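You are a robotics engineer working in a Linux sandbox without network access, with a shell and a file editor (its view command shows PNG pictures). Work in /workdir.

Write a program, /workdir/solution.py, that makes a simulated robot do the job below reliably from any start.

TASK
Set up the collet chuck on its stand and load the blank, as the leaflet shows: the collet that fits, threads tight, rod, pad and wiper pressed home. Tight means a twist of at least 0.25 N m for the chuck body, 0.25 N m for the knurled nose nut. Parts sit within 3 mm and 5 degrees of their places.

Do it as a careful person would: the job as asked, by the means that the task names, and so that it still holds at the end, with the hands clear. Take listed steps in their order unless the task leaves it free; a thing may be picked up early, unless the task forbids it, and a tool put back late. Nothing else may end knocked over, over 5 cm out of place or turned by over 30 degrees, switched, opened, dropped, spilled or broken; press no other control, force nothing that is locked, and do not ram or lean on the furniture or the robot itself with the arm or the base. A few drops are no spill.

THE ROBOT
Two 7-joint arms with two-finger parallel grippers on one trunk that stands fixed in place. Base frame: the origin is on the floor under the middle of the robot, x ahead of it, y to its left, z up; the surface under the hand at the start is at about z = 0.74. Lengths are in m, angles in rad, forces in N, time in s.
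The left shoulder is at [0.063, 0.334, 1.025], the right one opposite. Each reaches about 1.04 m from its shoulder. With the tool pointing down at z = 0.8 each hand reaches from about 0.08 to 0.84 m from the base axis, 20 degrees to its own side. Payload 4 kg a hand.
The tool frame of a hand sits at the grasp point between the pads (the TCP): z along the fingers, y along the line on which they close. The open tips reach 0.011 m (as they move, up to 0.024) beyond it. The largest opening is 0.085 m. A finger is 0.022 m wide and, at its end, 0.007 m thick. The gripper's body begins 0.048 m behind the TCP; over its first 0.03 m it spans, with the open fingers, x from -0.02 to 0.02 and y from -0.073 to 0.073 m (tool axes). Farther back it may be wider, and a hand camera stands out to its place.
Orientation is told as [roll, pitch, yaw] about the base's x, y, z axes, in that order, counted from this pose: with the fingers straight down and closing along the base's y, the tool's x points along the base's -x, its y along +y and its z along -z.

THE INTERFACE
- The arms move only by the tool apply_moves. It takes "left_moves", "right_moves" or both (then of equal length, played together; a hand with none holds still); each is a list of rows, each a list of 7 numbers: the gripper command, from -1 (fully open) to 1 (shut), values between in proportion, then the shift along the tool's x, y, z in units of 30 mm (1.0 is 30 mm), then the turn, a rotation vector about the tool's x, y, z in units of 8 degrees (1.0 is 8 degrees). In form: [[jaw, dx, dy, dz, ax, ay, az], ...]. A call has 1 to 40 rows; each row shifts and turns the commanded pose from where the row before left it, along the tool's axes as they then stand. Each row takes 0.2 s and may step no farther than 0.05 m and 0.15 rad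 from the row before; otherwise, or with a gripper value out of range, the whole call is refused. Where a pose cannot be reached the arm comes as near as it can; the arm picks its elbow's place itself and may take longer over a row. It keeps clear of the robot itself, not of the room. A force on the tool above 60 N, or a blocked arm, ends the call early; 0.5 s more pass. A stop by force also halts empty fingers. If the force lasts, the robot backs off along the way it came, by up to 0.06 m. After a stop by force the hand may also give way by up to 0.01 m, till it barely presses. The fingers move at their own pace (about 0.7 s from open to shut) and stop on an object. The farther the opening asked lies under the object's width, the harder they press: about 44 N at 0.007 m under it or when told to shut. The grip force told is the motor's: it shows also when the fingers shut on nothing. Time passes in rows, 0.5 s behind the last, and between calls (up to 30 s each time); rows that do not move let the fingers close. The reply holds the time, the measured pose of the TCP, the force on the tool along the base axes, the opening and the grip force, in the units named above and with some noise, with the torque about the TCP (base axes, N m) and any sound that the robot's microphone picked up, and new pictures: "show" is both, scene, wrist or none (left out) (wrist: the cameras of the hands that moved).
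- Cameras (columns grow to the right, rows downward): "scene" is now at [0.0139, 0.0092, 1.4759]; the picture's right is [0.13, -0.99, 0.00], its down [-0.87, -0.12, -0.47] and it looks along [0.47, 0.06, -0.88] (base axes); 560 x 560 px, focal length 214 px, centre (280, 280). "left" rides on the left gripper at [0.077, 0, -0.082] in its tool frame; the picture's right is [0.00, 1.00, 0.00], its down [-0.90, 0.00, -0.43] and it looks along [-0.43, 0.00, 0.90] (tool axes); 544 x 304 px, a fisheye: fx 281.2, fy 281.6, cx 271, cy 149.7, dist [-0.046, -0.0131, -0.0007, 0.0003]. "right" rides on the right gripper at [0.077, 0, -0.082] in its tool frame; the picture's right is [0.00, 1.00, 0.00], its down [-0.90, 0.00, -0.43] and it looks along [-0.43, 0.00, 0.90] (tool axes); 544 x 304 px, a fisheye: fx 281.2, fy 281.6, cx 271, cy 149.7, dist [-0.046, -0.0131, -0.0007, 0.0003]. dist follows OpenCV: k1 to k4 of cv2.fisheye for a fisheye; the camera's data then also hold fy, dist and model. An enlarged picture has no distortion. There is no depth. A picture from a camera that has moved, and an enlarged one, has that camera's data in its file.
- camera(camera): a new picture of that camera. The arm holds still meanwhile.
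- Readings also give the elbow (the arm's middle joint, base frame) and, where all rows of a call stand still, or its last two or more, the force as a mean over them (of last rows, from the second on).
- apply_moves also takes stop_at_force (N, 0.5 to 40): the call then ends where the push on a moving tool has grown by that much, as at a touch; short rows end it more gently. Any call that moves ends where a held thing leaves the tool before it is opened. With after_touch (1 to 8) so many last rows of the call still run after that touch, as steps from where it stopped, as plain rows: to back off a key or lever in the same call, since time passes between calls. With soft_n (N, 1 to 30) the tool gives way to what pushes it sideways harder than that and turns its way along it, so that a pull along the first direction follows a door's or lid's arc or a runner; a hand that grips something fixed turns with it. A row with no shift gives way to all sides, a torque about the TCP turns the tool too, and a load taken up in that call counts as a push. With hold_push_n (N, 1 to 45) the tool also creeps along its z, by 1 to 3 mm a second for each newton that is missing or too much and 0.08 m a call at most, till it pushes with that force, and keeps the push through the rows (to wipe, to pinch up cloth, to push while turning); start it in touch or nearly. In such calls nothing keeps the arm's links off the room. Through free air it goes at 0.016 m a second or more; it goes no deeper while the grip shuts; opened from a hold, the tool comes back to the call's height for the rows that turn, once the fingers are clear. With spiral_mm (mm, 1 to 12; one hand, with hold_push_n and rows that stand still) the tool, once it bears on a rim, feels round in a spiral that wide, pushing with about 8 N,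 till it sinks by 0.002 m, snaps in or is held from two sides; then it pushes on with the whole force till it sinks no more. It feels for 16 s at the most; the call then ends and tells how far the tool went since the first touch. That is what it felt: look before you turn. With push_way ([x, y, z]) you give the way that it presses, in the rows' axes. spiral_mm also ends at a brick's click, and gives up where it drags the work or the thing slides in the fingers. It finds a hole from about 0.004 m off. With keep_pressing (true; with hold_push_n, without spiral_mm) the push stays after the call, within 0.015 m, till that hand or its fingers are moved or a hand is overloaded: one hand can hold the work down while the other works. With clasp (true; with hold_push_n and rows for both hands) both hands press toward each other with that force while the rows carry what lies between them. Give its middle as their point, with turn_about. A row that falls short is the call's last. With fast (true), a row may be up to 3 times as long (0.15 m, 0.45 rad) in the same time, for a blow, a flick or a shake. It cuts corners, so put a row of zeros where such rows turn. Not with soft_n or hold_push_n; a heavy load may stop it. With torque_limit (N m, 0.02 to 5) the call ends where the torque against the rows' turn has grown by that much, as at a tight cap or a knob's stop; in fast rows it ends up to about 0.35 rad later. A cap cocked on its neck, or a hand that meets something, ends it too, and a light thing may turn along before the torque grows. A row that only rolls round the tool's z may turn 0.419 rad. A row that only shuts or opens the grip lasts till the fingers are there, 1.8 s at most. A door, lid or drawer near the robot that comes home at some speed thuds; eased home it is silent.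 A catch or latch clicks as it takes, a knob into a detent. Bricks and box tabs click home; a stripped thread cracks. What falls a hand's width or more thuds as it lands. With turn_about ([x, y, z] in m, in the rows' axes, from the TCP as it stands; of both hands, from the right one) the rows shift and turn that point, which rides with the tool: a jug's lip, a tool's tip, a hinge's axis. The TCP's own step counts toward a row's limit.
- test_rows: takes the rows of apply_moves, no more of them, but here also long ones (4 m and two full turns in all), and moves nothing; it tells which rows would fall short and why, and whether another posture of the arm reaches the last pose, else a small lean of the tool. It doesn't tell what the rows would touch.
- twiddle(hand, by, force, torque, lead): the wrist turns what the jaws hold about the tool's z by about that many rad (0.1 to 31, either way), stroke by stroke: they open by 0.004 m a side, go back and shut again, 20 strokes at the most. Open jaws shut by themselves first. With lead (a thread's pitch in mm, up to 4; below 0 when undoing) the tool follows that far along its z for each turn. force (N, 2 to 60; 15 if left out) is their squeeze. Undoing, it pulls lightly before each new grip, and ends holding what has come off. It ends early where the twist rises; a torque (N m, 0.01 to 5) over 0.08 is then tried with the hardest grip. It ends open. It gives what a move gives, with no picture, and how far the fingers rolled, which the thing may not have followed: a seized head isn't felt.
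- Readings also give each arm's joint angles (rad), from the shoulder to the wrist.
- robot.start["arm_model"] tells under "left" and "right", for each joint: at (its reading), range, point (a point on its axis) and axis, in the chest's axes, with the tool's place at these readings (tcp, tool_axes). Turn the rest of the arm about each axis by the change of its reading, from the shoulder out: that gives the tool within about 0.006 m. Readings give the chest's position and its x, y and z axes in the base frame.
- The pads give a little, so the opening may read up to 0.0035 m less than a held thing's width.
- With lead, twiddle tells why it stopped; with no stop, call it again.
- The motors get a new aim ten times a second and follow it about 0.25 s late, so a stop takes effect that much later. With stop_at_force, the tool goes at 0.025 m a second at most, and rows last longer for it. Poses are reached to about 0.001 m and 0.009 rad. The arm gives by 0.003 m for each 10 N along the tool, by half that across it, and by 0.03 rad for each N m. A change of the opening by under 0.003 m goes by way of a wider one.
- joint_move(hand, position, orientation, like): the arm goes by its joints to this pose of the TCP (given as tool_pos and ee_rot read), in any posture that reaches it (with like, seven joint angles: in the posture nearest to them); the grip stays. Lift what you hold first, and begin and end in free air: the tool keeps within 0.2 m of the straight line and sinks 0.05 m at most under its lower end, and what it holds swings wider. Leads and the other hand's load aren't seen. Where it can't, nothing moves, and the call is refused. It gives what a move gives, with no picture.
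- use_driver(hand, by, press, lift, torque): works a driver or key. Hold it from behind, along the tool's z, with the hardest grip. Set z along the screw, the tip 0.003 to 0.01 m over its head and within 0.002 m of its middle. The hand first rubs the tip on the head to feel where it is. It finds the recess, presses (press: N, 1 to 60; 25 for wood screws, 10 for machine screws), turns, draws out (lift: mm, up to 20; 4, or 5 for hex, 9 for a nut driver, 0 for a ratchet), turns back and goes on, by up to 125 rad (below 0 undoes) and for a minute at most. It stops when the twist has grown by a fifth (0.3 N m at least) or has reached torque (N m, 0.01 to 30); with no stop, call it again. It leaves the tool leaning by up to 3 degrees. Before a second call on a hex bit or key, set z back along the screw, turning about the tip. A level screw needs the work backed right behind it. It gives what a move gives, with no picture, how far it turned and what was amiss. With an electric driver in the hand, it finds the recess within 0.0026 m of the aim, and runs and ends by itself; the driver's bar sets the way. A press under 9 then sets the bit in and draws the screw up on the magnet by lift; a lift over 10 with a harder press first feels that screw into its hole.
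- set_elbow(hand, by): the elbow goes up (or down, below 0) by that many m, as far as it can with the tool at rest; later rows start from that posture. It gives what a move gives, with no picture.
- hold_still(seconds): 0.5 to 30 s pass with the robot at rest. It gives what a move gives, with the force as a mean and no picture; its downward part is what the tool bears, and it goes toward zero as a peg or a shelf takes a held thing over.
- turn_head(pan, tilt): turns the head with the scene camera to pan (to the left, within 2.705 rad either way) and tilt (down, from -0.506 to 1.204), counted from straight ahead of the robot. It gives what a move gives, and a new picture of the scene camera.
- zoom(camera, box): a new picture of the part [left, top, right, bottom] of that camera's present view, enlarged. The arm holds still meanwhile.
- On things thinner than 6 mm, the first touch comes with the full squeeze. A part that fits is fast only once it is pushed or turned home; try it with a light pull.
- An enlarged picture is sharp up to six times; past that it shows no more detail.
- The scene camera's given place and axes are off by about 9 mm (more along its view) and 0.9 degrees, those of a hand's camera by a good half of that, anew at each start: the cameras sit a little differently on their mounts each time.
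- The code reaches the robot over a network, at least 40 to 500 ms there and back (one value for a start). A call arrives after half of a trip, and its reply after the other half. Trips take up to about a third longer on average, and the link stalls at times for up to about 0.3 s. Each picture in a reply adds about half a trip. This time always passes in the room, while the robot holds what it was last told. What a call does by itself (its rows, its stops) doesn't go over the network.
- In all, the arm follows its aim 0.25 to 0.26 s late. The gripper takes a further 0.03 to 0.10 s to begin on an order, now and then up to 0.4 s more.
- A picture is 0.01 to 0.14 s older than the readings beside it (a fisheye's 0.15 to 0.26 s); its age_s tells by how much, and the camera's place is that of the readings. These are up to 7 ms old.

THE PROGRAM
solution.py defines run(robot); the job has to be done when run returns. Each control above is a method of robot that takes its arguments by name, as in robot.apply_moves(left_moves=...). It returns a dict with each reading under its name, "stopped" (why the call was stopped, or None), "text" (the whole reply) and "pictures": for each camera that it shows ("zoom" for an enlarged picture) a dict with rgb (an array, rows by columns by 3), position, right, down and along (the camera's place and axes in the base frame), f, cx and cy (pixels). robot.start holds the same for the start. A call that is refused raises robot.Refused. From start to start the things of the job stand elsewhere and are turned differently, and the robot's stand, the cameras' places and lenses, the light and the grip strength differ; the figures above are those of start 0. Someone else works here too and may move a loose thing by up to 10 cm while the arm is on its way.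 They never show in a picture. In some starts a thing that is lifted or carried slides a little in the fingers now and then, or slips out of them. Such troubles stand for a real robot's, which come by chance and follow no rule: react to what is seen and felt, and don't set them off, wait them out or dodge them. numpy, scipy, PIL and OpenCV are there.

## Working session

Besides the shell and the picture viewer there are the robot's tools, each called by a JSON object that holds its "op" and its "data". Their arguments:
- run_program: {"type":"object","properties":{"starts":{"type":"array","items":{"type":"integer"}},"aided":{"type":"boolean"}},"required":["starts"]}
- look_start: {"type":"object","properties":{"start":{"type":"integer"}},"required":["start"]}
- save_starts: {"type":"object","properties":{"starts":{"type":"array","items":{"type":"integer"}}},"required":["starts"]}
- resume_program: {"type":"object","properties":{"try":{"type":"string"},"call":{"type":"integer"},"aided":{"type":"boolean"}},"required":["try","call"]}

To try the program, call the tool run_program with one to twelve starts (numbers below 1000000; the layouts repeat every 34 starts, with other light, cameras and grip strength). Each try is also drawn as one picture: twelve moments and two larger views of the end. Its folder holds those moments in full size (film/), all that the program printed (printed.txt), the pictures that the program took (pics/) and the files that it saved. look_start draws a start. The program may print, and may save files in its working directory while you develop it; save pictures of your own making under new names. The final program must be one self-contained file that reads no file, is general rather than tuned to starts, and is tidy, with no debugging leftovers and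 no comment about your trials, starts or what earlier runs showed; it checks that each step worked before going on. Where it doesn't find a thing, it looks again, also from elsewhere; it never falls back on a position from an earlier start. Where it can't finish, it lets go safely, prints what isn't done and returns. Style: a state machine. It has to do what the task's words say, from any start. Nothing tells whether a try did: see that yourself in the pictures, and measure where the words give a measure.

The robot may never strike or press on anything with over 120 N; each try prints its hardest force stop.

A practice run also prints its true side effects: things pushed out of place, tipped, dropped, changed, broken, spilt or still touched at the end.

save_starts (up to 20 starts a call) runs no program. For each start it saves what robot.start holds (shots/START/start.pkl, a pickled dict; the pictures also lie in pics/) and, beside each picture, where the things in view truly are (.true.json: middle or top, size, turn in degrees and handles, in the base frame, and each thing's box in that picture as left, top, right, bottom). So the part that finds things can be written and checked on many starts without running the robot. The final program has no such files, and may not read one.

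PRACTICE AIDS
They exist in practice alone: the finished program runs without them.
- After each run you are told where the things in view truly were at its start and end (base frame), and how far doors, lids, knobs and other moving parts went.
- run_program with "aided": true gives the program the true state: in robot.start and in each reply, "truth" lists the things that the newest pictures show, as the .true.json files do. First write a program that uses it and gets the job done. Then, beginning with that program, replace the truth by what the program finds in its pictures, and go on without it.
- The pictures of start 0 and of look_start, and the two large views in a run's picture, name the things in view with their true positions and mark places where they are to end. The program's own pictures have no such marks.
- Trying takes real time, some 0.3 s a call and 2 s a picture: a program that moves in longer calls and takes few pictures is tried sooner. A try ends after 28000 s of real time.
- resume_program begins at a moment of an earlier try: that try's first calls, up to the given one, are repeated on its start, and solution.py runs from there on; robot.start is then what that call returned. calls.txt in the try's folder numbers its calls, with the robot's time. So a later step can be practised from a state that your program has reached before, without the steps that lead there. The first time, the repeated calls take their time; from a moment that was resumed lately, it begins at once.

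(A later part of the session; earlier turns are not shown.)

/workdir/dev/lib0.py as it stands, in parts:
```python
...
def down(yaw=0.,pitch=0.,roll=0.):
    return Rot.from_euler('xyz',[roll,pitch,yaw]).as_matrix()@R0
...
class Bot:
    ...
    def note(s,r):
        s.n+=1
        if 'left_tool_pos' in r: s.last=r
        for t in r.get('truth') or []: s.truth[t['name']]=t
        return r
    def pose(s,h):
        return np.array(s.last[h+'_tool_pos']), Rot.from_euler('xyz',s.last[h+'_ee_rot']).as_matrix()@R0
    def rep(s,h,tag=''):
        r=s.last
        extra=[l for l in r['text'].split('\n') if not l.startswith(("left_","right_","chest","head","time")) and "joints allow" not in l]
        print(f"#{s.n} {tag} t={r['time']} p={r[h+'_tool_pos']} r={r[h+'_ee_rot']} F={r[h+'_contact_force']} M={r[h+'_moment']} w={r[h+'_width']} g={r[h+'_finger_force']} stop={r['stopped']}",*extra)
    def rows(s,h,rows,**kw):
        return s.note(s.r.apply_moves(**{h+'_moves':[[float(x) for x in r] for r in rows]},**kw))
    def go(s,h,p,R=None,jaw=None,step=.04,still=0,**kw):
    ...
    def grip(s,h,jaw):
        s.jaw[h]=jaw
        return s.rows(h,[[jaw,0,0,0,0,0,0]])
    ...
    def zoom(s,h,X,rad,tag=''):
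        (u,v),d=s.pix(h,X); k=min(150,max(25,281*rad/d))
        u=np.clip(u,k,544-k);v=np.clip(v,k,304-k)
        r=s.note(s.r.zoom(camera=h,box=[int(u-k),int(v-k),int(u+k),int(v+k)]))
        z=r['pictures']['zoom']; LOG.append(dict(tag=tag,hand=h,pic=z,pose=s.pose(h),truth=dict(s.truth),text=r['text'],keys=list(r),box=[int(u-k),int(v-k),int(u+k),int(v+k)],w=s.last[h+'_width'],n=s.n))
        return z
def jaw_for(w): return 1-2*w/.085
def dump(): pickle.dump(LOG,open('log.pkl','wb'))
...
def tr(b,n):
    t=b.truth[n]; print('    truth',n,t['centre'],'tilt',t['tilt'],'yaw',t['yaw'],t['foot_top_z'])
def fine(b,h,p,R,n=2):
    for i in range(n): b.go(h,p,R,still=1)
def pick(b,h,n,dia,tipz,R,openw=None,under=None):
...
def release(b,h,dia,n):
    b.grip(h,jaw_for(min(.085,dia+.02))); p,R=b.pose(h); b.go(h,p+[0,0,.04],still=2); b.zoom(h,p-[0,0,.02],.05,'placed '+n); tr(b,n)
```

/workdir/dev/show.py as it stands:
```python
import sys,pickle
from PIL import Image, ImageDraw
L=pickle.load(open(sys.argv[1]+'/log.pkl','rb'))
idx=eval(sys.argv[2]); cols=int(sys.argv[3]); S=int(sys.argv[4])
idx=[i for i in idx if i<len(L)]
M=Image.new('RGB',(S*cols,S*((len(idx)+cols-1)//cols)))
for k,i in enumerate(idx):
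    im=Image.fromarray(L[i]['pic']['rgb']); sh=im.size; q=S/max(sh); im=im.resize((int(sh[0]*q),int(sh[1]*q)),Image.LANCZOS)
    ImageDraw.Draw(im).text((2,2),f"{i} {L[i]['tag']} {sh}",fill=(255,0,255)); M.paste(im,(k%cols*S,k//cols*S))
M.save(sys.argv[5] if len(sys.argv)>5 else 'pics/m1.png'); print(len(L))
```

View /workdir/pics/m1.png

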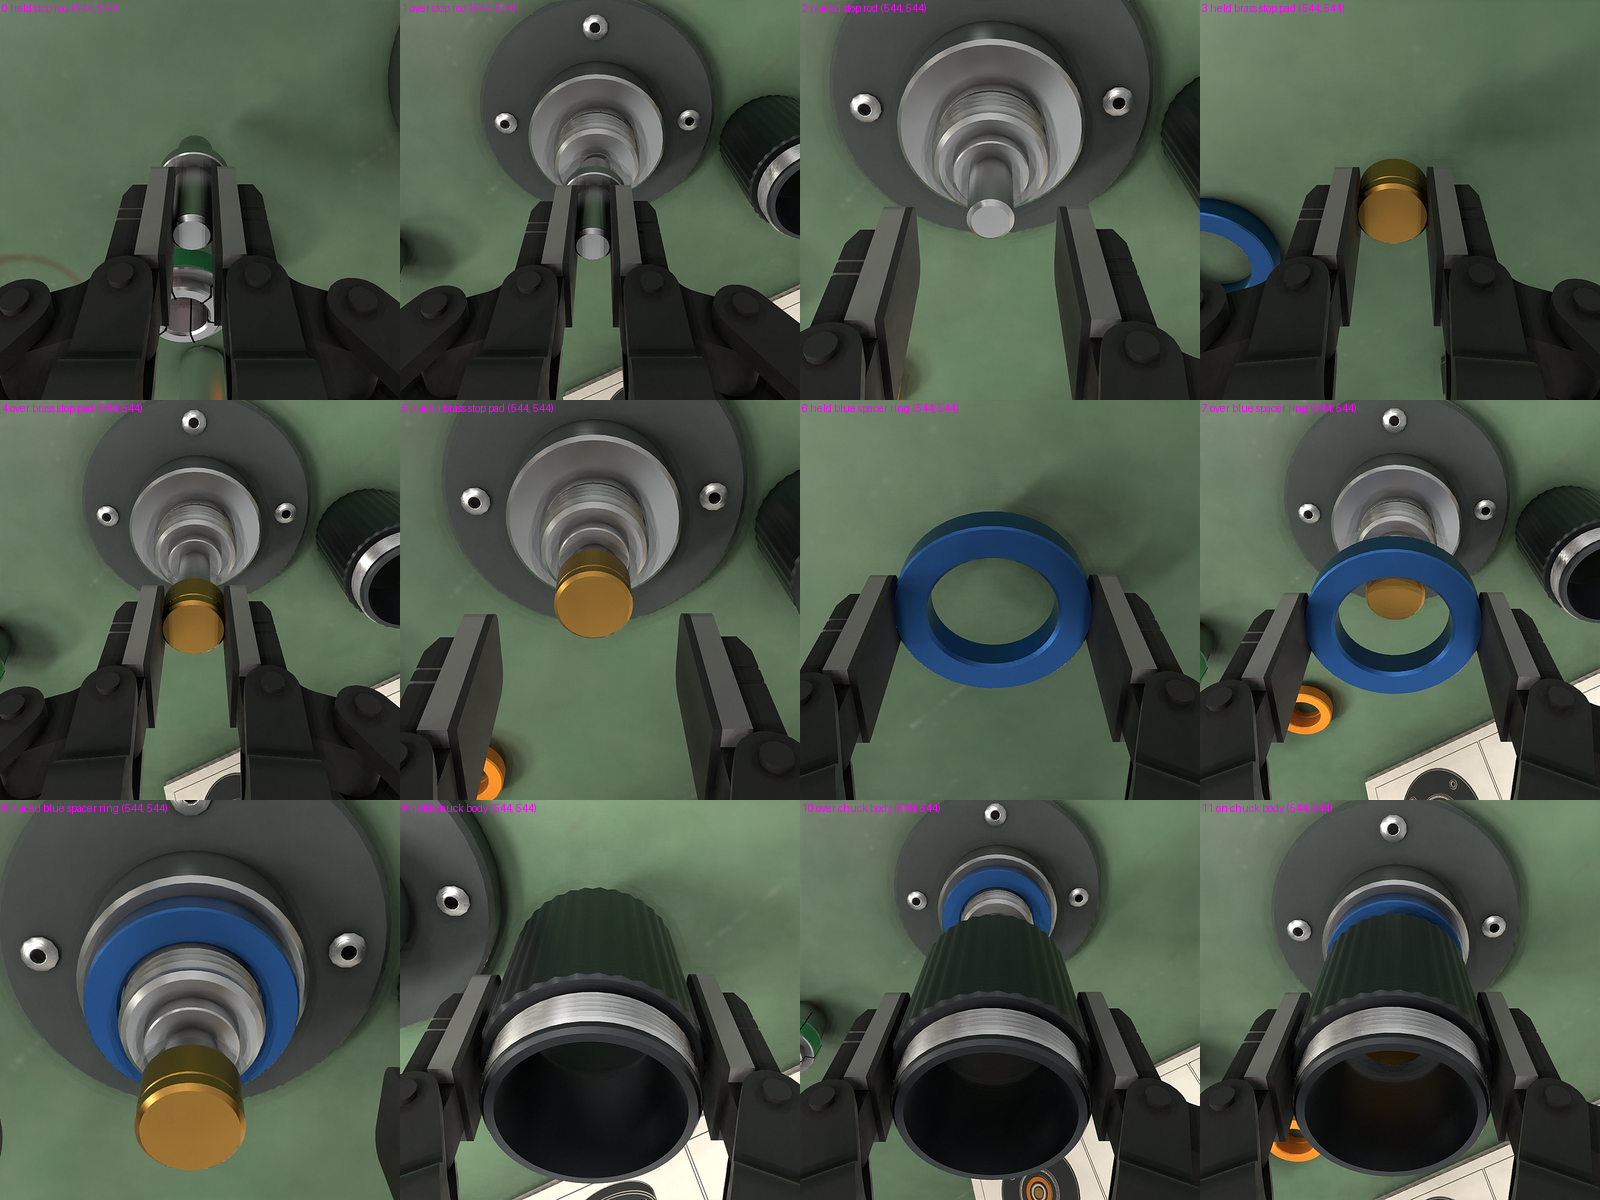

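```bash
cd /workdir; sed -i "s/ stop={r\['stopped'\]}\",\*extra)/\".replace(', ',','),*[e[:330] for e in extra])/" dev/lib0.py; cat > dev/e3.py <<'E'
def run(robot):
    b=Bot(robot); h='left'; b.jaw[h]=1; n='chuck body'
    def look():
        b.zoom(h,b.pose(h)[0]-[0,0,.025],.06,'tw'); tr(b,n)
    try:
        b.rows(h,[[1,0,0,0,0,0,0]]*6,hold_push_n=8); b.rep(h,'push'); look()
        for i in range(2):
            b.rows(h,[[1,0,0,0,0,0,1.5]]*8,hold_push_n=8,torque_limit=.4); b.rep(h,'turn'); look()
        for i in range(7):
            r=b.note(robot.twiddle(hand=h,by=6.28,force=30,torque=.5,lead=3)); b.rep(h,'tw'); look()
            if i==0: print({k:v for k,v in r.items() if k not in('truth','text') and not k.startswith(('left_','right_'))})
    finally: dump()
E
cat dev/lib0.py dev/e3.py > solution.py
```

```text
(no output)
```

{"op": "resume_program", "data": {"try": "004_start0", "call": 105, "aided": true}}

```text
start 0: the program ran to its end; ended at 276 s after 20 calls; force stops 0; side effects: none; picture: runs/005_start0/film.png
truly, at the start (base frame, m): blue spacer ring middle [0.415, 0.287, 0.745], turned 26.0 degrees; red band collet middle [0.438, -0.107, 0.761], turned -9.0 degrees; slim sleeve blank middle [0.626, -0.066, 0.775], turned 87.0 degrees; bronze thrust ring middle [0.66, 0.54, 0.744], turned 19.0 degrees; stop rod middle [0.515, 0.045, 0.762], turned 79.0 degrees; brass stop pad middle [0.433, 0.379, 0.747], turned -19.0 degrees; chuck body middle [0.677, 0.216, 0.771], turned -109.0 degrees; knurled nose nut middle [0.786, -0.257, 0.758], turned 173.0 degrees; orange wiper ring middle [0.655, -0.004, 0.747], turned 6.0 degrees; stop rod holder middle [0.56, 0.33, 0.749], turned -90.0 degrees; green band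 collet middle [0.56, -0.01, 0.761], turned -90.0 degrees
truly, at the end (base frame, m): blue spacer ring middle [0.595, 0.159, 0.785], turned 26.0 degrees; red band collet middle [0.438, -0.107, 0.761], turned -9.0 degrees; slim sleeve blank middle [0.626, -0.066, 0.775], turned 87.0 degrees; bronze thrust ring middle [0.66, 0.54, 0.744], turned 19.0 degrees; stop rod middle [0.595, 0.16, 0.81], turned 79.0 degrees; brass stop pad middle [0.595, 0.16, 0.829], turned -19.0 degrees; chuck body middle [0.595, 0.16, 0.821], turned -120.0 degrees; knurled nose nut middle [0.786, -0.257, 0.758], turned 173.0 degrees; orange wiper ring middle [0.655, -0.004, 0.747], turned 6.0 degrees; green band collet middle [0.56, -0.01, 0.761], turned -90.0 degrees; stop rod holder middle [0.56, 0.33, 0.749], turned -90.0 degrees; chuck leaflet middle [0.882, 0.147, 0.873], turned -100.0 degrees
k body [0.595, 0.16, 0.831] tilt 0 yaw -110.0 [0.8, 0.863]
#3 turn t=129.1 p=[0.5946,0.1598,0.8426] r=[0.002,0.003,-2.473] F=[1.3,0.5,4.1] M=[0.2,0.18,0.05] w=0.0539 g=43.5
    truth chuck body [0.595, 0.16, 0.831] tilt 0 yaw 154.0 [0.8, 0.862]
#5 turn t=132.5 p=[0.5949,0.1601,0.8416] r=[-0.003,-0.004,2.135] F=[2.2,2.4,3.3] M=[0.05,-0.01,-0.06] w=0.0539 g=43.4
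    truth chuck body [0.595, 0.16, 0.83] tilt 0 yaw 57.0 [0.799, 0.861]
#7 tw t=165.1 p=[0.5949,0.1592,0.8384] r=[0.0,-0.003,2.14] F=[0.3,-0.3,-0.6] M=[0.02,0.0,-0.04] w=0.0684 g=0.1 fingers rolled: 6.283 strokes: 4
    truth chuck body [0.595, 0.16, 0.826] tilt 0 yaw 56.0 [0.795, 0.857]
{'stopped': None, 'time': 165.1, 'chest position': [0.0, -0.0, 1.0249], 'chest axes': [[1.0, 0.0, 0.0], [0.0, 1.0, 0.0], [0.0, 0.0, 1.0]], 'head pan, tilt': [0.133, 1.079], 'fingers rolled': 6.283, 'strokes': 4, 'pictures': {}}
#9 tw t=197.7 p=[0.5951,0.1599,0.8361] r=[-0.005,-0.009,2.14] F=[-0.3,0.3,0.0] M=[0.03,0.0,0.02] w=0.0684 g=0.0 fingers rolled: 6.283 strokes: 4
    truth chuck body [0.595, 0.16, 0.823] tilt 0 yaw 55.0 [0.792, 0.854]
#11 tw t=224.4 p=[0.5951,0.1601,0.8347] r=[0.0,-0.002,2.222] F=[0.9,1.1,0.0] M=[0.0,0.0,-0.01] w=0.067 g=0.0 fingers rolled: 2.827 strokes: 4 stopped: the twist at the wrist rose to the torque asked for
    truth chuck body [0.595, 0.16, 0.821] tilt 0 yaw -120.0 [0.79, 0.852]
#13 tw t=239.1 p=[0.5951,0.1599,0.8347] r=[-0.004,-0.004,1.63] F=[-0.4,-0.2,-0.3] M=[-0.01,-0.01,0.01] w=0.0676 g=0.0 fingers rolled: 0.489 strokes: 2 stopped: the twist at the wrist rose to the torque asked for
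    truth chuck body [0.595, 0.16, 0.821] tilt 0 yaw -120.0 [0.79, 0.852]
#15 tw t=251.1 p=[0.5952,0.1597,0.8345] r=[-0.006,-0.005,1.642] F=[0.5,-0.4,0.2] M=[0.0,0.03,-0.02] w=0.0685 g=0.0 fingers rolled: 0.0 strokes: 2 stopped: the twist at the wrist rose to the torque asked for
    truth chuck body [0.595, 0.16, 0.821] tilt 0 yaw -120.0 [0.79, 0.852]
#17 tw t=263.1 p=[0.5951,0.1597,0.8344] r=[0.0,-0.002,1.647] F=[-0.1,0.8,-0.4] M=[0.01,0.02,0.02] w=0.0685 g=0.1 fingers rolled: 0.0 strokes: 2 stopped: the twist at the wrist rose to the torque asked for
    truth chuck body [0.595, 0.16, 0.821] tilt 0 yaw -120.0 [0.79, 0.852]
#19 tw t=275.2 p=[0.5948,0.1602,0.8339] r=[0.0,0.002,1.639] F=[0.2,0.1,-0.4] M=[-0.02,0.01,-0.02] w=0.0685 g=0.1 fingers rolled: 0.0 strokes: 2 stopped: the twist at the wrist rose to the torque asked for
    truth chuck body [0.595, 0.16, 0.821] tilt 0 yaw -120.0 [0.79, 0.852]
```

```bash
cd /workdir; tail -22 runs/005_start0/calls.txt | head -14; cat > dev/e4.py <<'E'
def run(robot):
    b=Bot(robot); h='left'; S=np.array([.595,.1598]); R=down(-.8)
    for n,c in {'red band collet':[0.438, -0.107, 0.761],'slim sleeve blank':[0.626, -0.066, 0.775],'bronze thrust ring':[0.66, 0.54, 0.744],'knurled nose nut':[0.786, -0.257, 0.758],'orange wiper ring':[0.655, -0.004, 0.747]}.items(): b.truth[n]=dict(centre=c)
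    def over(off,foot,n):
        b.go(h,[*b.pose(h)[0][:2],.74+off+foot+.02],R); b.go(h,[*S,.74+off+foot+.02],R); fine(b,h,[*S,.74+off+foot+.004],R); b.rep(h,'over')
        b.zoom(h,b.pose(h)[0]-[0,0,.035],.06,'over '+n); tr(b,n)
    def lower(off,foot,f=8):
        b.go(h,[*S,.74+off+foot],R,stop_at_force=f,step=.005); b.rep(h,f'foot {1000*(b.pose(h)[0][2]-.74-off):.1f}')
    def push(off,f):
        b.rows(h,[[1,0,0,0,0,0,0]]*8,hold_push_n=f); b.rep(h,f'push foot {1000*(b.pose(h)[0][2]-.74-off):.1f}')
    def look():
        b.zoom(h,b.pose(h)[0]-[0,0,.025],.06,'tw'); tr(b,n)
    try:
        b.go(h,[*S,.92]); b.go(h,[*S,.92],down(-2.7)); b.go(h,[*S,.92],R); print(b.last['left_joint angles'])
        n='red band collet'; off=pick(b,h,n,.043,.020,R); over(off,.112,n); lower(off,.08); push(off,10); release(b,h,.043,n)
        n='slim sleeve blank'; off=pick(b,h,n,.025,.04,R); over(off,.128,n); lower(off,.09); push(off,10); release(b,h,.025,n)
        n='bronze thrust ring'; off=pick(b,h,n,.043,.002,R); over(off,.167,n); lower(off,.118); push(off,10); release(b,h,.043,n)
        b.go(h,[*S,.96]); b.go(h,[.5,.35,.96])
        n='knurled nose nut'; Rr=down(0,-.3); X=np.array([.786,-.257,.76])-Rr@[0,0,.008]
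        b.go('right',X+[0,0,.1],Rr); b.go('right',X,Rr); fine(b,'right',X,Rr); b.grip('right',1); b.rep('right'); b.go('right',X+[0,0,.1],Rr)
        Y=X+[.45-.786,.257-.03,0]; b.go('right',Y+[0,0,.1],Rr); b.go('right',Y+[0,0,.01],Rr); b.go('right',Y-[0,0,.005],Rr,stop_at_force=6,step=.005); b.rep('right'); release(b,'right',.058,n); b.go('right',Y+[0,0,.15],Rr); b.go('right',[.45,-.35,.95],Rr)
        off=pick(b,h,n,.058,.006,R); over(off,.167,n); lower(off,.095); push(off,10); look()
        b.rows(h,[[1,0,0,0,0,0,1.5]]*16,hold_push_n=8,torque_limit=.4); b.rep(h,'turn'); look()
        for i in range(5):
            r=b.note(robot.twiddle(hand=h,by=6.28,force=30,torque=.5,lead=1.5)); b.rep(h,'tw'); look()
            if r['stopped']: break
        b.jaw[h]=-1
        b.go(h,[*S,.96]); b.go(h,[*S,.96],down(-2.7)); b.go(h,[*S,.96],R); print(b.last['left_joint angles'])
        b.go(h,[.6,0,.96])
        n='orange wiper ring'; off=pick(b,h,n,.042,.0075,R); over(off,.167,n); lower(off,.125); push(off,10); look(); push(off,25); release(b,h,.042,n)
    finally: dump()
E
cat dev/lib0.py dev/e4.py > solution.py
```

```text
104 121.2 s zoom
105 123.9 s apply_moves
106 125.8 s apply_moves
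107 125.9 s zoom
108 129.1 s apply_moves
109 129.2 s zoom
110 132.5 s apply_moves
111 132.6 s zoom
112 165.1 s twiddle
113 165.2 s zoom
114 197.7 s twiddle
115 197.9 s zoom
116 224.4 s twiddle
117 224.6 s zoom
```

{"op": "resume_program", "data": {"try": "005_start0", "call": 116, "aided": true}}

```text
start 0: the program ran to its end; ended at 488 s after 121 calls; force stops 0; side effects: none; picture: runs/006_start0/film.png
truly, at the start (base frame, m): blue spacer ring middle [0.415, 0.287, 0.745], turned 26.0 degrees; red band collet middle [0.438, -0.107, 0.761], turned -9.0 degrees; slim sleeve blank middle [0.626, -0.066, 0.775], turned 87.0 degrees; bronze thrust ring middle [0.66, 0.54, 0.744], turned 19.0 degrees; stop rod middle [0.515, 0.045, 0.762], turned 79.0 degrees; brass stop pad middle [0.433, 0.379, 0.747], turned -19.0 degrees; chuck body middle [0.677, 0.216, 0.771], turned -109.0 degrees; knurled nose nut middle [0.786, -0.257, 0.758], turned 173.0 degrees; orange wiper ring middle [0.655, -0.004, 0.747], turned 6.0 degrees; stop rod holder middle [0.56, 0.33, 0.749], turned -90.0 degrees; green band collet middle [0.56, -0.01, 0.761], turned -90.0 degrees
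truly, at the end (base frame, m): blue spacer ring middle [0.595, 0.159, 0.785], turned 26.0 degrees; red band collet middle [0.438, -0.107, 0.761], turned -9.0 degrees; slim sleeve blank middle [0.594, 0.161, 0.871], turned 86.0 degrees; bronze thrust ring middle [0.594, 0.16, 0.856], turned 19.0 degrees; chuck body middle [0.595, 0.16, 0.821], turned -120.0 degrees; knurled nose nut middle [0.595, 0.16, 0.861], turned 176.0 degrees; orange wiper ring middle [0.595, 0.16, 0.882], turned 5.0 degrees; green band collet middle [0.56, -0.01, 0.761], turned -90.0 degrees; stop rod holder middle [0.56, 0.33, 0.749], turned -90.0 degrees; chuck leaflet middle [0.882, 0.147, 0.873], turned -100.0 degrees
0.0,-0.002,-0.805] F=[-4.1,0.4,7.0] M=[0.12,0.0,-0.04] w=0.0576 g=43.7
    truth knurled nose nut [0.595, 0.16, 0.866] tilt 0 yaw 173.0 [0.848, 0.883]
#90 turn t=362.7 p=[0.5953,0.1595,0.8722] r=[0.0,0.0,2.133] F=[-2.7,-0.3,6.2] M=[-0.05,0.11,0.02] w=0.0576 g=43.5
    truth knurled nose nut [0.595, 0.16, 0.865] tilt 0 yaw -18.0 [0.847, 0.883]
#92 tw t=395.3 p=[0.5952,0.1594,0.8707] r=[-0.007,0.004,2.129] F=[0.4,-0.6,-0.6] M=[0.0,0.01,0.01] w=0.0724 g=0.0 fingers rolled: 6.283 strokes: 4
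    truth knurled nose nut [0.595, 0.16, 0.863] tilt 0 yaw -18.0 [0.846, 0.881]
#94 tw t=428.7 p=[0.5945,0.1605,0.8705] r=[-0.019,0.007,2.136] F=[0.5,0.2,-0.2] M=[-0.01,-0.03,0.03] w=0.0724 g=0.0 fingers rolled: 6.283 strokes: 4
    truth knurled nose nut [0.595, 0.16, 0.862] tilt 0 yaw -18.0 [0.844, 0.88]
#96 tw t=455.1 p=[0.5946,0.1604,0.8706] r=[-0.012,0.012,2.249] F=[-0.1,0.0,-0.3] M=[-0.04,0.02,0.02] w=0.0724 g=0.0 fingers rolled: 2.827 strokes: 4 stopped: the twist at the wrist rose to the torque asked for
    truth knurled nose nut [0.595, 0.16, 0.861] tilt 0 yaw 176.0 [0.844, 0.879]
[0.581, 0.7, 0.552, 1.199, -0.361, 1.339, -2.398]
#106 at orange wiper ring t=469.7 p=[0.6557,-0.0031,0.7703] r=[-0.002,0.005,-0.799] F=[-0.8,-0.3,0.1] M=[-0.01,-0.01,0.01] w=0.0626 g=0.1
#107 grip t=471.4 p=[0.6556,-0.0033,0.7706] r=[-0.002,0.005,-0.799] F=[-0.1,0.0,-0.1] M=[0.0,0.05,-0.01] w=0.0416 g=43.0
#108 lift t=472.7 p=[0.6547,-0.0033,0.8004] r=[0.0,-0.007,-0.808] F=[0.2,0.2,0.2] M=[0.01,-0.01,-0.02] w=0.0416 g=43.6
    truth orange wiper ring [0.655, -0.003, 0.777] tilt 1 yaw 6.0 [0.769, 0.784]
#113 over t=478.9 p=[0.5958,0.1602,0.9412] r=[-0.002,0.007,-0.799] F=[0.1,1.0,0.2] M=[0.01,0.01,0.01] w=0.0416 g=43.4
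    truth orange wiper ring [0.596, 0.16, 0.918] tilt 0 yaw 6.0 [0.911, 0.925]
#115 foot 166.9 t=480.4 p=[0.5959,0.1596,0.9367] r=[-0.002,0.007,-0.799] F=[-0.6,0.0,0.7] M=[-0.01,0.03,0.01] w=0.0416 g=43.6 stopped in row 3 (left hand): the force on the tool changed by as much as was asked; the commanded pose now lies on the row's line, as far along as the tool got
#116 push foot 165.2 t=482.7 p=[0.5959,0.1592,0.935] r=[-0.003,0.004,-0.799] F=[-1.7,0.3,10.0] M=[-0.01,0.14,0.01] w=0.0416 g=43.4
    truth orange wiper ring [0.596, 0.159, 0.912] tilt 6 yaw 6.0 [0.902, 0.922]
#118 push foot 135.0 t=485.1 p=[0.5953,0.16,0.9048] r=[0.002,0.0,-0.801] F=[-2.0,0.3,6.9] M=[-0.06,-0.05,-0.03] w=0.0416 g=43.7
    truth orange wiper ring [0.595, 0.16, 0.882] tilt 0 yaw 5.0 [0.875, 0.89]
```

```bash
cd /workdir; head -48 runs/006_start0/printed.txt | sed 's/stop=None//; s/t=[0-9.]* //; s/, /,/g; s/: the force on.*//' | cut -c1-220;  python3 dev/show.py runs/006_start0 "range(0,24)" 6 280
```

```text
[0.621,0.742,0.606,1.279,-0.415,1.241,-2.351]
#8 at red band collet p=[0.4644,-0.0607,0.9314] r=[-0.002,0.002,-0.801] F=[0.3,0.5,0.2] M=[0.02,0.0,0.01] w=0.0633 g=0.0 left hand out of reach,approached as far as the arm can: row 1 (row 1: the arm would meet the other
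#9 grip p=[0.4644,-0.0607,0.9314] r=[-0.002,0.002,-0.801] F=[0.0,-0.2,-0.5] M=[0.0,0.0,0.02] w=0.0 g=35.3
#10 lift p=[0.4644,-0.0607,0.9314] r=[-0.002,0.002,-0.801] F=[0.4,-0.5,-0.2] M=[0.0,-0.01,-0.02] w=0.0 g=35.3 left hand out of reach,approached as far as the arm can: row 1 (row 1: the arm would meet the other arm; short
    truth red band collet [0.438,-0.107,0.761] tilt 0 yaw -9.0 [0.74,0.781]
#15 over p=[0.5955,0.1592,0.8988] r=[0.005,-0.003,-0.801] F=[-0.3,0.4,-0.3] M=[-0.03,-0.01,-0.02] w=0.0 g=35.4
    truth red band collet [0.438,-0.107,0.761] tilt 0 yaw -9.0 [0.74,0.781]
#17 foot 79.0 p=[0.5952,0.1588,0.8611] r=[-0.004,0.002,-0.793] F=[-0.4,0.4,-0.7] M=[0.0,-0.01,-0.04] w=0.0 g=35.7
#18 push foot 77.9 p=[0.5954,0.1587,0.86] r=[-0.002,0.0,-0.793] F=[-3.5,1.3,10.9] M=[0.05,0.11,0.02] w=0.0 g=34.0
    truth red band collet [0.438,-0.107,0.761] tilt 0 yaw -9.0 [0.74,0.781]
#26 at slim sleeve blank p=[0.6257,-0.0667,0.8041] r=[-0.004,-0.002,-0.796] F=[-0.2,0.7,0.0] M=[-0.01,0.02,-0.03] w=0.0448 g=0.0
#27 grip p=[0.6258,-0.0667,0.8044] r=[0.002,-0.009,-0.795] F=[0.9,-0.2,-0.3] M=[-0.04,0.0,0.01] w=0.0248 g=43.6
#28 lift p=[0.627,-0.066,0.8347] r=[0.0,0.003,-0.805] F=[-0.7,0.4,-1.1] M=[0.06,-0.02,0.01] w=0.0248 g=44.1
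    truth slim sleeve blank [0.626,-0.065,0.805] tilt 1 yaw 87.0 [0.77,0.84]
#33 over p=[0.595,0.1591,0.9356] r=[0.0,0.005,-0.796] F=[-0.2,0.6,-2.0] M=[-0.01,0.04,0.03] w=0.0248 g=43.5
    truth slim sleeve blank [0.595,0.16,0.907] tilt 1 yaw 87.0 [0.872,0.942]
#35 foot 96.7 p=[0.5941,0.1596,0.9007] r=[-0.002,0.002,-0.803] F=[-0.6,0.7,0.7] M=[0.01,0.03,0.03] w=0.0248 g=43.5 stopped in row 9 (left hand)
#36 push foot 96.7 p=[0.5941,0.1597,0.9007] r=[0.0,-0.002,-0.803] F=[-2.3,1.4,10.2] M=[0.03,0.09,0.04] w=0.0248 g=43.6
    truth slim sleeve blank [0.593,0.16,0.871] tilt 0 yaw 87.0 [0.836,0.906]
#44 at bronze thrust ring p=[0.6599,0.5395,0.7637] r=[0.0,0.003,-0.799] F=[0.5,0.9,0.2] M=[0.04,-0.01,-0.01] w=0.0627 g=0.0
#45 grip p=[0.6601,0.5394,0.7641] r=[0.002,0.003,-0.799] F=[-0.3,0.0,1.0] M=[-0.04,-0.02,0.01] w=0.0427 g=44.1
#46 lift p=[0.6607,0.5395,0.7948] r=[-0.003,-0.003,-0.8] F=[-0.4,-0.3,-0.7] M=[-0.01,0.01,-0.03] w=0.0427 g=43.3
    truth bronze thrust ring [0.66,0.54,0.775] tilt 1 yaw 19.0 [0.77,0.78]
#51 over p=[0.5949,0.1599,0.9363] r=[0.004,-0.004,-0.796] F=[-0.3,0.1,-0.4] M=[0.0,0.01,-0.02] w=0.0427 g=43.1
    truth bronze thrust ring [0.595,0.16,0.917] tilt 0 yaw 19.0 [0.912,0.921]
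#53 foot 118.1 p=[0.5935,0.1604,0.8822] r=[0.002,0.003,-0.803] F=[0.2,-0.2,-1.0] M=[-0.03,-0.01,0.0] w=0.0427 g=43.4
#54 push foot 111.8 p=[0.5941,0.1602,0.8759] r=[0.002,0.001,-0.803] F=[-3.1,1.3,10.9] M=[0.05,0.08,0.0] w=0.0427 g=43.5
    truth bronze thrust ring [0.594,0.16,0.856] tilt 0 yaw 19.0 [0.852,0.861]
#64  p=[0.7843,-0.2568,0.7679] r=[-0.005,-0.302,0.002] F=[-0.7,-0.7,1.6] M=[-0.02,0.07,-0.02] w=0.0576 g=43.5
#68  p=[0.449,-0.0315,0.7679] r=[-0.002,-0.297,0.002] F=[0.5,-0.9,-1.8] M=[-0.01,0.02,0.01] w=0.0576 g=43.1 stopped in row 3 (right hand)
    truth knurled nose nut [0.45,-0.031,0.758] tilt 0 yaw 174.0 [0.74,0.775]
#78 at knurled nose nut p=[0.4494,-0.0313,0.7648] r=[-0.001,-0.002,-0.801] F=[-1.0,0.2,0.5] M=[0.0,-0.01,0.03] w=0.0788 g=0.0
#79 grip p=[0.4498,-0.0311,0.7651] r=[-0.001,-0.002,-0.801] F=[0.3,0.0,0.2] M=[0.05,0.03,-0.02] w=0.0576 g=43.2
#80 lift p=[0.4504,-0.031,0.7944] r=[-0.001,-0.002,-0.801] F=[-0.3,-0.1,-2.1] M=[0.0,0.0,0.01] w=0.0576 g=42.9
    truth knurled nose nut [0.451,-0.031,0.787] tilt 0 yaw 174.0 [0.77,0.805]
#85 over p=[0.5949,0.1612,0.9363] r=[-0.002,0.0,-0.796] F=[0.6,0.5,-2.7] M=[0.0,-0.01,0.0] w=0.0576 g=43.3
    truth knurled nose nut [0.595,0.16,0.929] tilt 0 yaw 174.0 [0.911,0.947]
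#87 foot 107.8 p=[0.5947,0.1605,0.8731] r=[0.0,-0.002,-0.796] F=[0.7,-0.3,-2.5] M=[-0.03,-0.05,0.01] w=0.0576 g=43.1 stopped in row 16 (left hand)
#88 push foot 107.8 p=[0.5947,0.1605,0.8731] r=[0.0,-0.002,-0.805] F=[-4.1,0.4,7.0] M=[0.12,0.0,-0.04] w=0.0576 g=43.7
    truth knurled nose nut [0.595,0.16,0.866] tilt 0 yaw 173.0 [0.848,0.883]
#90 turn p=[0.5953,0.1595,0.8722] r=[0.0,0.0,2.133] F=[-2.7,-0.3,6.2] M=[-0.05,0.11,0.02] w=0.0576 g=43.5
    truth knurled nose nut [0.595,0.16,0.865] tilt 0 yaw -18.0 [0.847,0.883]
#92 tw p=[0.5952,0.1594,0.8707] r=[-0.007,0.004,2.129] F=[0.4,-0.6,-0.6] M=[0.0,0.01,0.01] w=0.0724 g=0.0 fingers rolled: 6.283 strokes: 4
    truth knurled nose nut [0.595,0.16,0.863] tilt 0 yaw -18.0 [0.846,0.881]
#94 tw p=[0.5945,0.1605,0.8705] r=[-0.019,0.007,2.136] F=[0.5,0.2,-0.2] M=[-0.01,-0.03,0.03] w=0.0724 g=0.0 fingers rolled: 6.283 strokes: 4
    truth knurled nose nut [0.595,0.16,0.862] tilt 0 yaw -18.0 [0.844,0.88]
#96 tw p=[0.5946,0.1604,0.8706] r=[-0.012,0.012,2.249] F=[-0.1,0.0,-0.3] M=[-0.04,0.02,0.02] w=0.0724 g=0.0 fingers rolled: 2.827 strokes: 4 stopped: the twist at the wrist rose to the torque asked for
    truth knurled nose nut [0.595,0.16,0.861] tilt 0 yaw 176.0 [0.844,0.879]
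21
```

View /workdir/pics/m1.png

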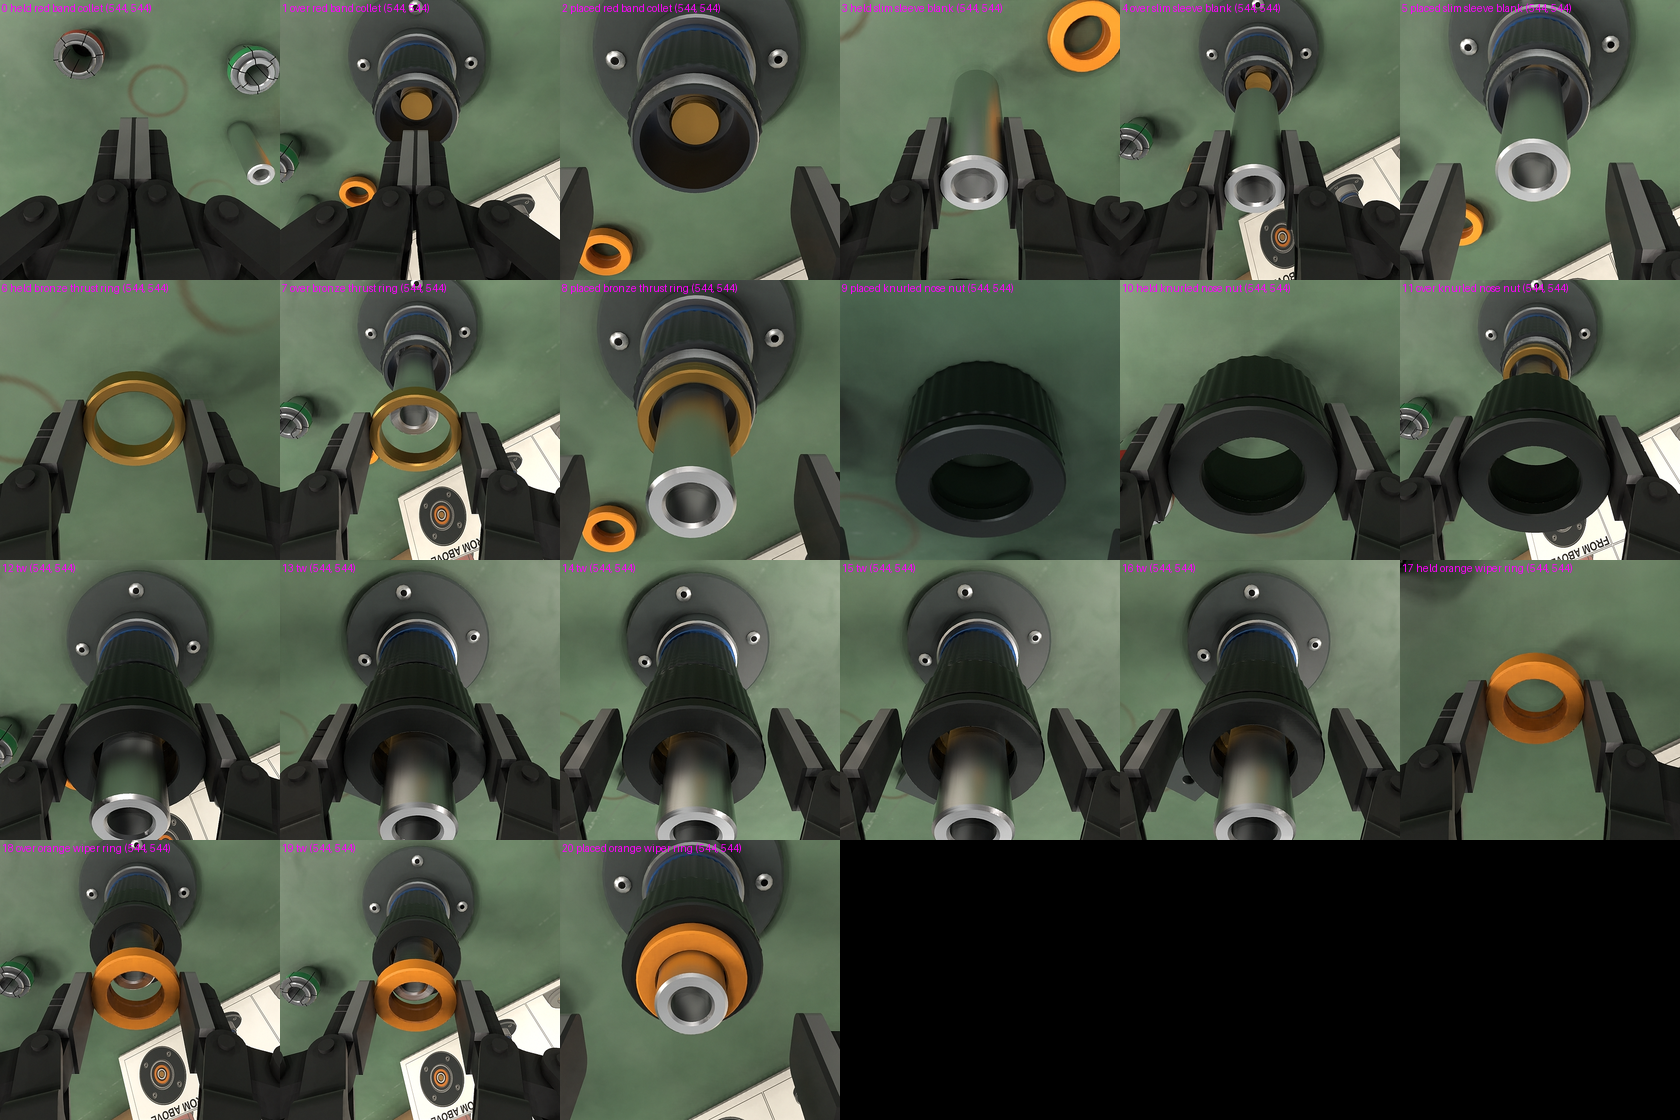

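```bash
cd /workdir; python3 - <<'E'
s=open('dev/e4.py').read()
s=s.replace("        n='red band collet'; off","        b.go('right',[.4,-.45,1.0],down(-.5)); print(b.last['right_joint angles'])\n        n='red band collet'; off")
s=s.replace("""        b.rows(h,[[1,0,0,0,0,0,1.5]]*16,hold_push_n=8,torque_limit=.4); b.rep(h,'turn'); look()
""","""        for i in range(5):
            r=b.rows(h,[[1,0,0,.0015*.4/6.283/.03,0,0,.4/.13963]]*13,torque_limit=.2); b.rep(h,'turn'); look(); print(b.last['left_joint angles'])
            if r['stopped']: break
            j=jaw_for(.07); b.rows(h,[[j,0,0,0,0,0,0]]+[[j,0,0,0,0,0,-.4/.13963]]*13+[[1,0,0,0,0,0,0]]); b.rep(h,'back')
""")
s=s.replace("b.go(h,[*S,.96]); b.go(h,[*S,.96],down(-2.7))","b.go(h,[*S,.96]); b.go(h,[*S,.96],down(-3.2))")
s=s.replace("push(off,25); release","push(off,20); push(off,30); push(off,30); release")
open('dev/e4.py','w').write(s)
E
cat dev/lib0.py dev/e4.py > solution.py
```

```text
(no output)
```

{"op": "resume_program", "data": {"try": "005_start0", "call": 116, "aided": true}}

```text
start 0: the program ran to its end; ended at 449 s after 129 calls; force stops 0; side effects: none; picture: runs/007_start0/film.png
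truly, at the start (base frame, m): blue spacer ring middle [0.415, 0.287, 0.745], turned 26.0 degrees; red band collet middle [0.438, -0.107, 0.761], turned -9.0 degrees; slim sleeve blank middle [0.626, -0.066, 0.775], turned 87.0 degrees; bronze thrust ring middle [0.66, 0.54, 0.744], turned 19.0 degrees; stop rod middle [0.515, 0.045, 0.762], turned 79.0 degrees; brass stop pad middle [0.433, 0.379, 0.747], turned -19.0 degrees; chuck body middle [0.677, 0.216, 0.771], turned -109.0 degrees; knurled nose nut middle [0.786, -0.257, 0.758], turned 173.0 degrees; orange wiper ring middle [0.655, -0.004, 0.747], turned 6.0 degrees; stop rod holder middle [0.56, 0.33, 0.749], turned -90.0 degrees; green band collet middle [0.56, -0.01, 0.761], turned -90.0 degrees
truly, at the end (base frame, m): blue spacer ring middle [0.595, 0.159, 0.785], turned 26.0 degrees; red band collet middle [0.594, 0.16, 0.848], turned -8.0 degrees; slim sleeve blank middle [0.594, 0.16, 0.871], turned 86.0 degrees; brass stop pad middle [0.595, 0.16, 0.829], turned -19.0 degrees; chuck body middle [0.595, 0.16, 0.821], turned -120.0 degrees; knurled nose nut middle [0.595, 0.16, 0.861], turned 163.0 degrees; orange wiper ring middle [0.595, 0.16, 0.881], turned 6.0 degrees; green band collet middle [0.56, -0.01, 0.761], turned -90.0 degrees; stop rod holder middle [0.56, 0.33, 0.749], turned -90.0 degrees; chuck leaflet middle [0.882, 0.147, 0.873], turned -100.0 degrees
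[-0.204, 1.068, -1.176, 1.321, 0.976, 1.36, 1.906]
#99 back t=392.9 p=[0.5944,0.1607,0.8632] r=[0.005,0.003,-0.8] F=[-0.7,-0.4,-0.2] M=[0.48,-0.47,0.0] w=0.0579 g=44.1
#100 turn t=396.8 p=[0.5943,0.1615,0.8624] r=[-0.005,0.003,1.956] F=[-0.3,3.4,1.9] M=[0.12,0.14,-0.31] w=0.0577 g=42.6 stopped in row 10 (left hand): the torque grew by the amount asked; the commanded pose is now the measured one
    truth knurled nose nut [0.595, 0.16, 0.861] tilt 0 yaw 164.0 [0.844, 0.879]
[0.117, 0.787, -0.351, 1.342, 0.286, 1.056, 0.674]
#102 tw t=408.6 p=[0.5944,0.1616,0.8622] r=[-0.002,0.002,1.958] F=[-1.2,0.2,0.9] M=[-0.02,0.01,0.02] w=0.072 g=0.1 fingers rolled: 0.017 strokes: 2 stopped: the twist at the wrist rose to the torque asked for
    truth knurled nose nut [0.595, 0.16, 0.861] tilt 0 yaw 163.0 [0.844, 0.879]
[0.555, 0.691, 0.482, 1.196, -0.304, 1.325, -2.442]
#112 at orange wiper ring t=425.4 p=[0.6557,-0.004,0.7705] r=[0.0,0.002,-0.803] F=[0.3,0.3,-0.3] M=[0.01,0.02,0.0] w=0.0622 g=0.1
#113 grip t=427.2 p=[0.6556,-0.0041,0.7702] r=[0.0,0.002,-0.803] F=[-0.5,0.6,0.9] M=[0.0,-0.03,0.01] w=0.0416 g=43.3
#114 lift t=428.5 p=[0.6547,-0.0031,0.8015] r=[-0.005,-0.004,-0.803] F=[-0.2,-1.4,-0.4] M=[0.0,-0.01,0.03] w=0.0416 g=43.4
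    truth orange wiper ring [0.654, -0.003, 0.778] tilt 0 yaw 6.0 [0.771, 0.785]
#119 over t=434.2 p=[0.5963,0.1599,0.941] r=[0.004,0.003,-0.804] F=[-0.4,-0.1,-0.3] M=[0.01,-0.02,-0.02] w=0.0416 g=43.5
    truth orange wiper ring [0.596, 0.16, 0.918] tilt 0 yaw 6.0 [0.911, 0.925]
#121 foot 166.1 t=435.9 p=[0.5964,0.1596,0.9359] r=[0.004,0.003,-0.806] F=[0.2,-0.5,0.1] M=[-0.03,-0.01,0.01] w=0.0416 g=43.2 stopped in row 4 (left hand): the force on the tool changed by as much as was asked; the commanded pose now lies on the row's line, as far along as the tool got
#122 push foot 165.5 t=438.2 p=[0.5965,0.1601,0.9353] r=[-0.003,-0.002,-0.798] F=[-2.6,-1.9,8.7] M=[-0.01,0.19,-0.02] w=0.0416 g=43.6
    truth orange wiper ring [0.596, 0.16, 0.912] tilt 1 yaw 6.0 [0.904, 0.92]
#124 push foot 136.1 t=440.7 p=[0.5959,0.1598,0.9059] r=[0.0,-0.003,-0.799] F=[-2.1,-0.7,5.3] M=[0.0,-0.02,-0.04] w=0.0416 g=43.9
#125 push foot 131.4 t=442.9 p=[0.5956,0.1595,0.9012] r=[0.0,-0.007,-0.798] F=[-11.4,1.2,31.2] M=[0.05,0.26,0.05] w=0.0416 g=43.2 heard: snap
#126 push foot 131.4 t=445.2 p=[0.5956,0.1595,0.9012] r=[0.0,-0.005,-0.798] F=[-11.5,0.2,31.3] M=[0.05,0.3,0.01] w=0.0416 g=43.6
    truth orange wiper ring [0.595, 0.16, 0.881] tilt 0 yaw 6.0 [0.874, 0.888]
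```

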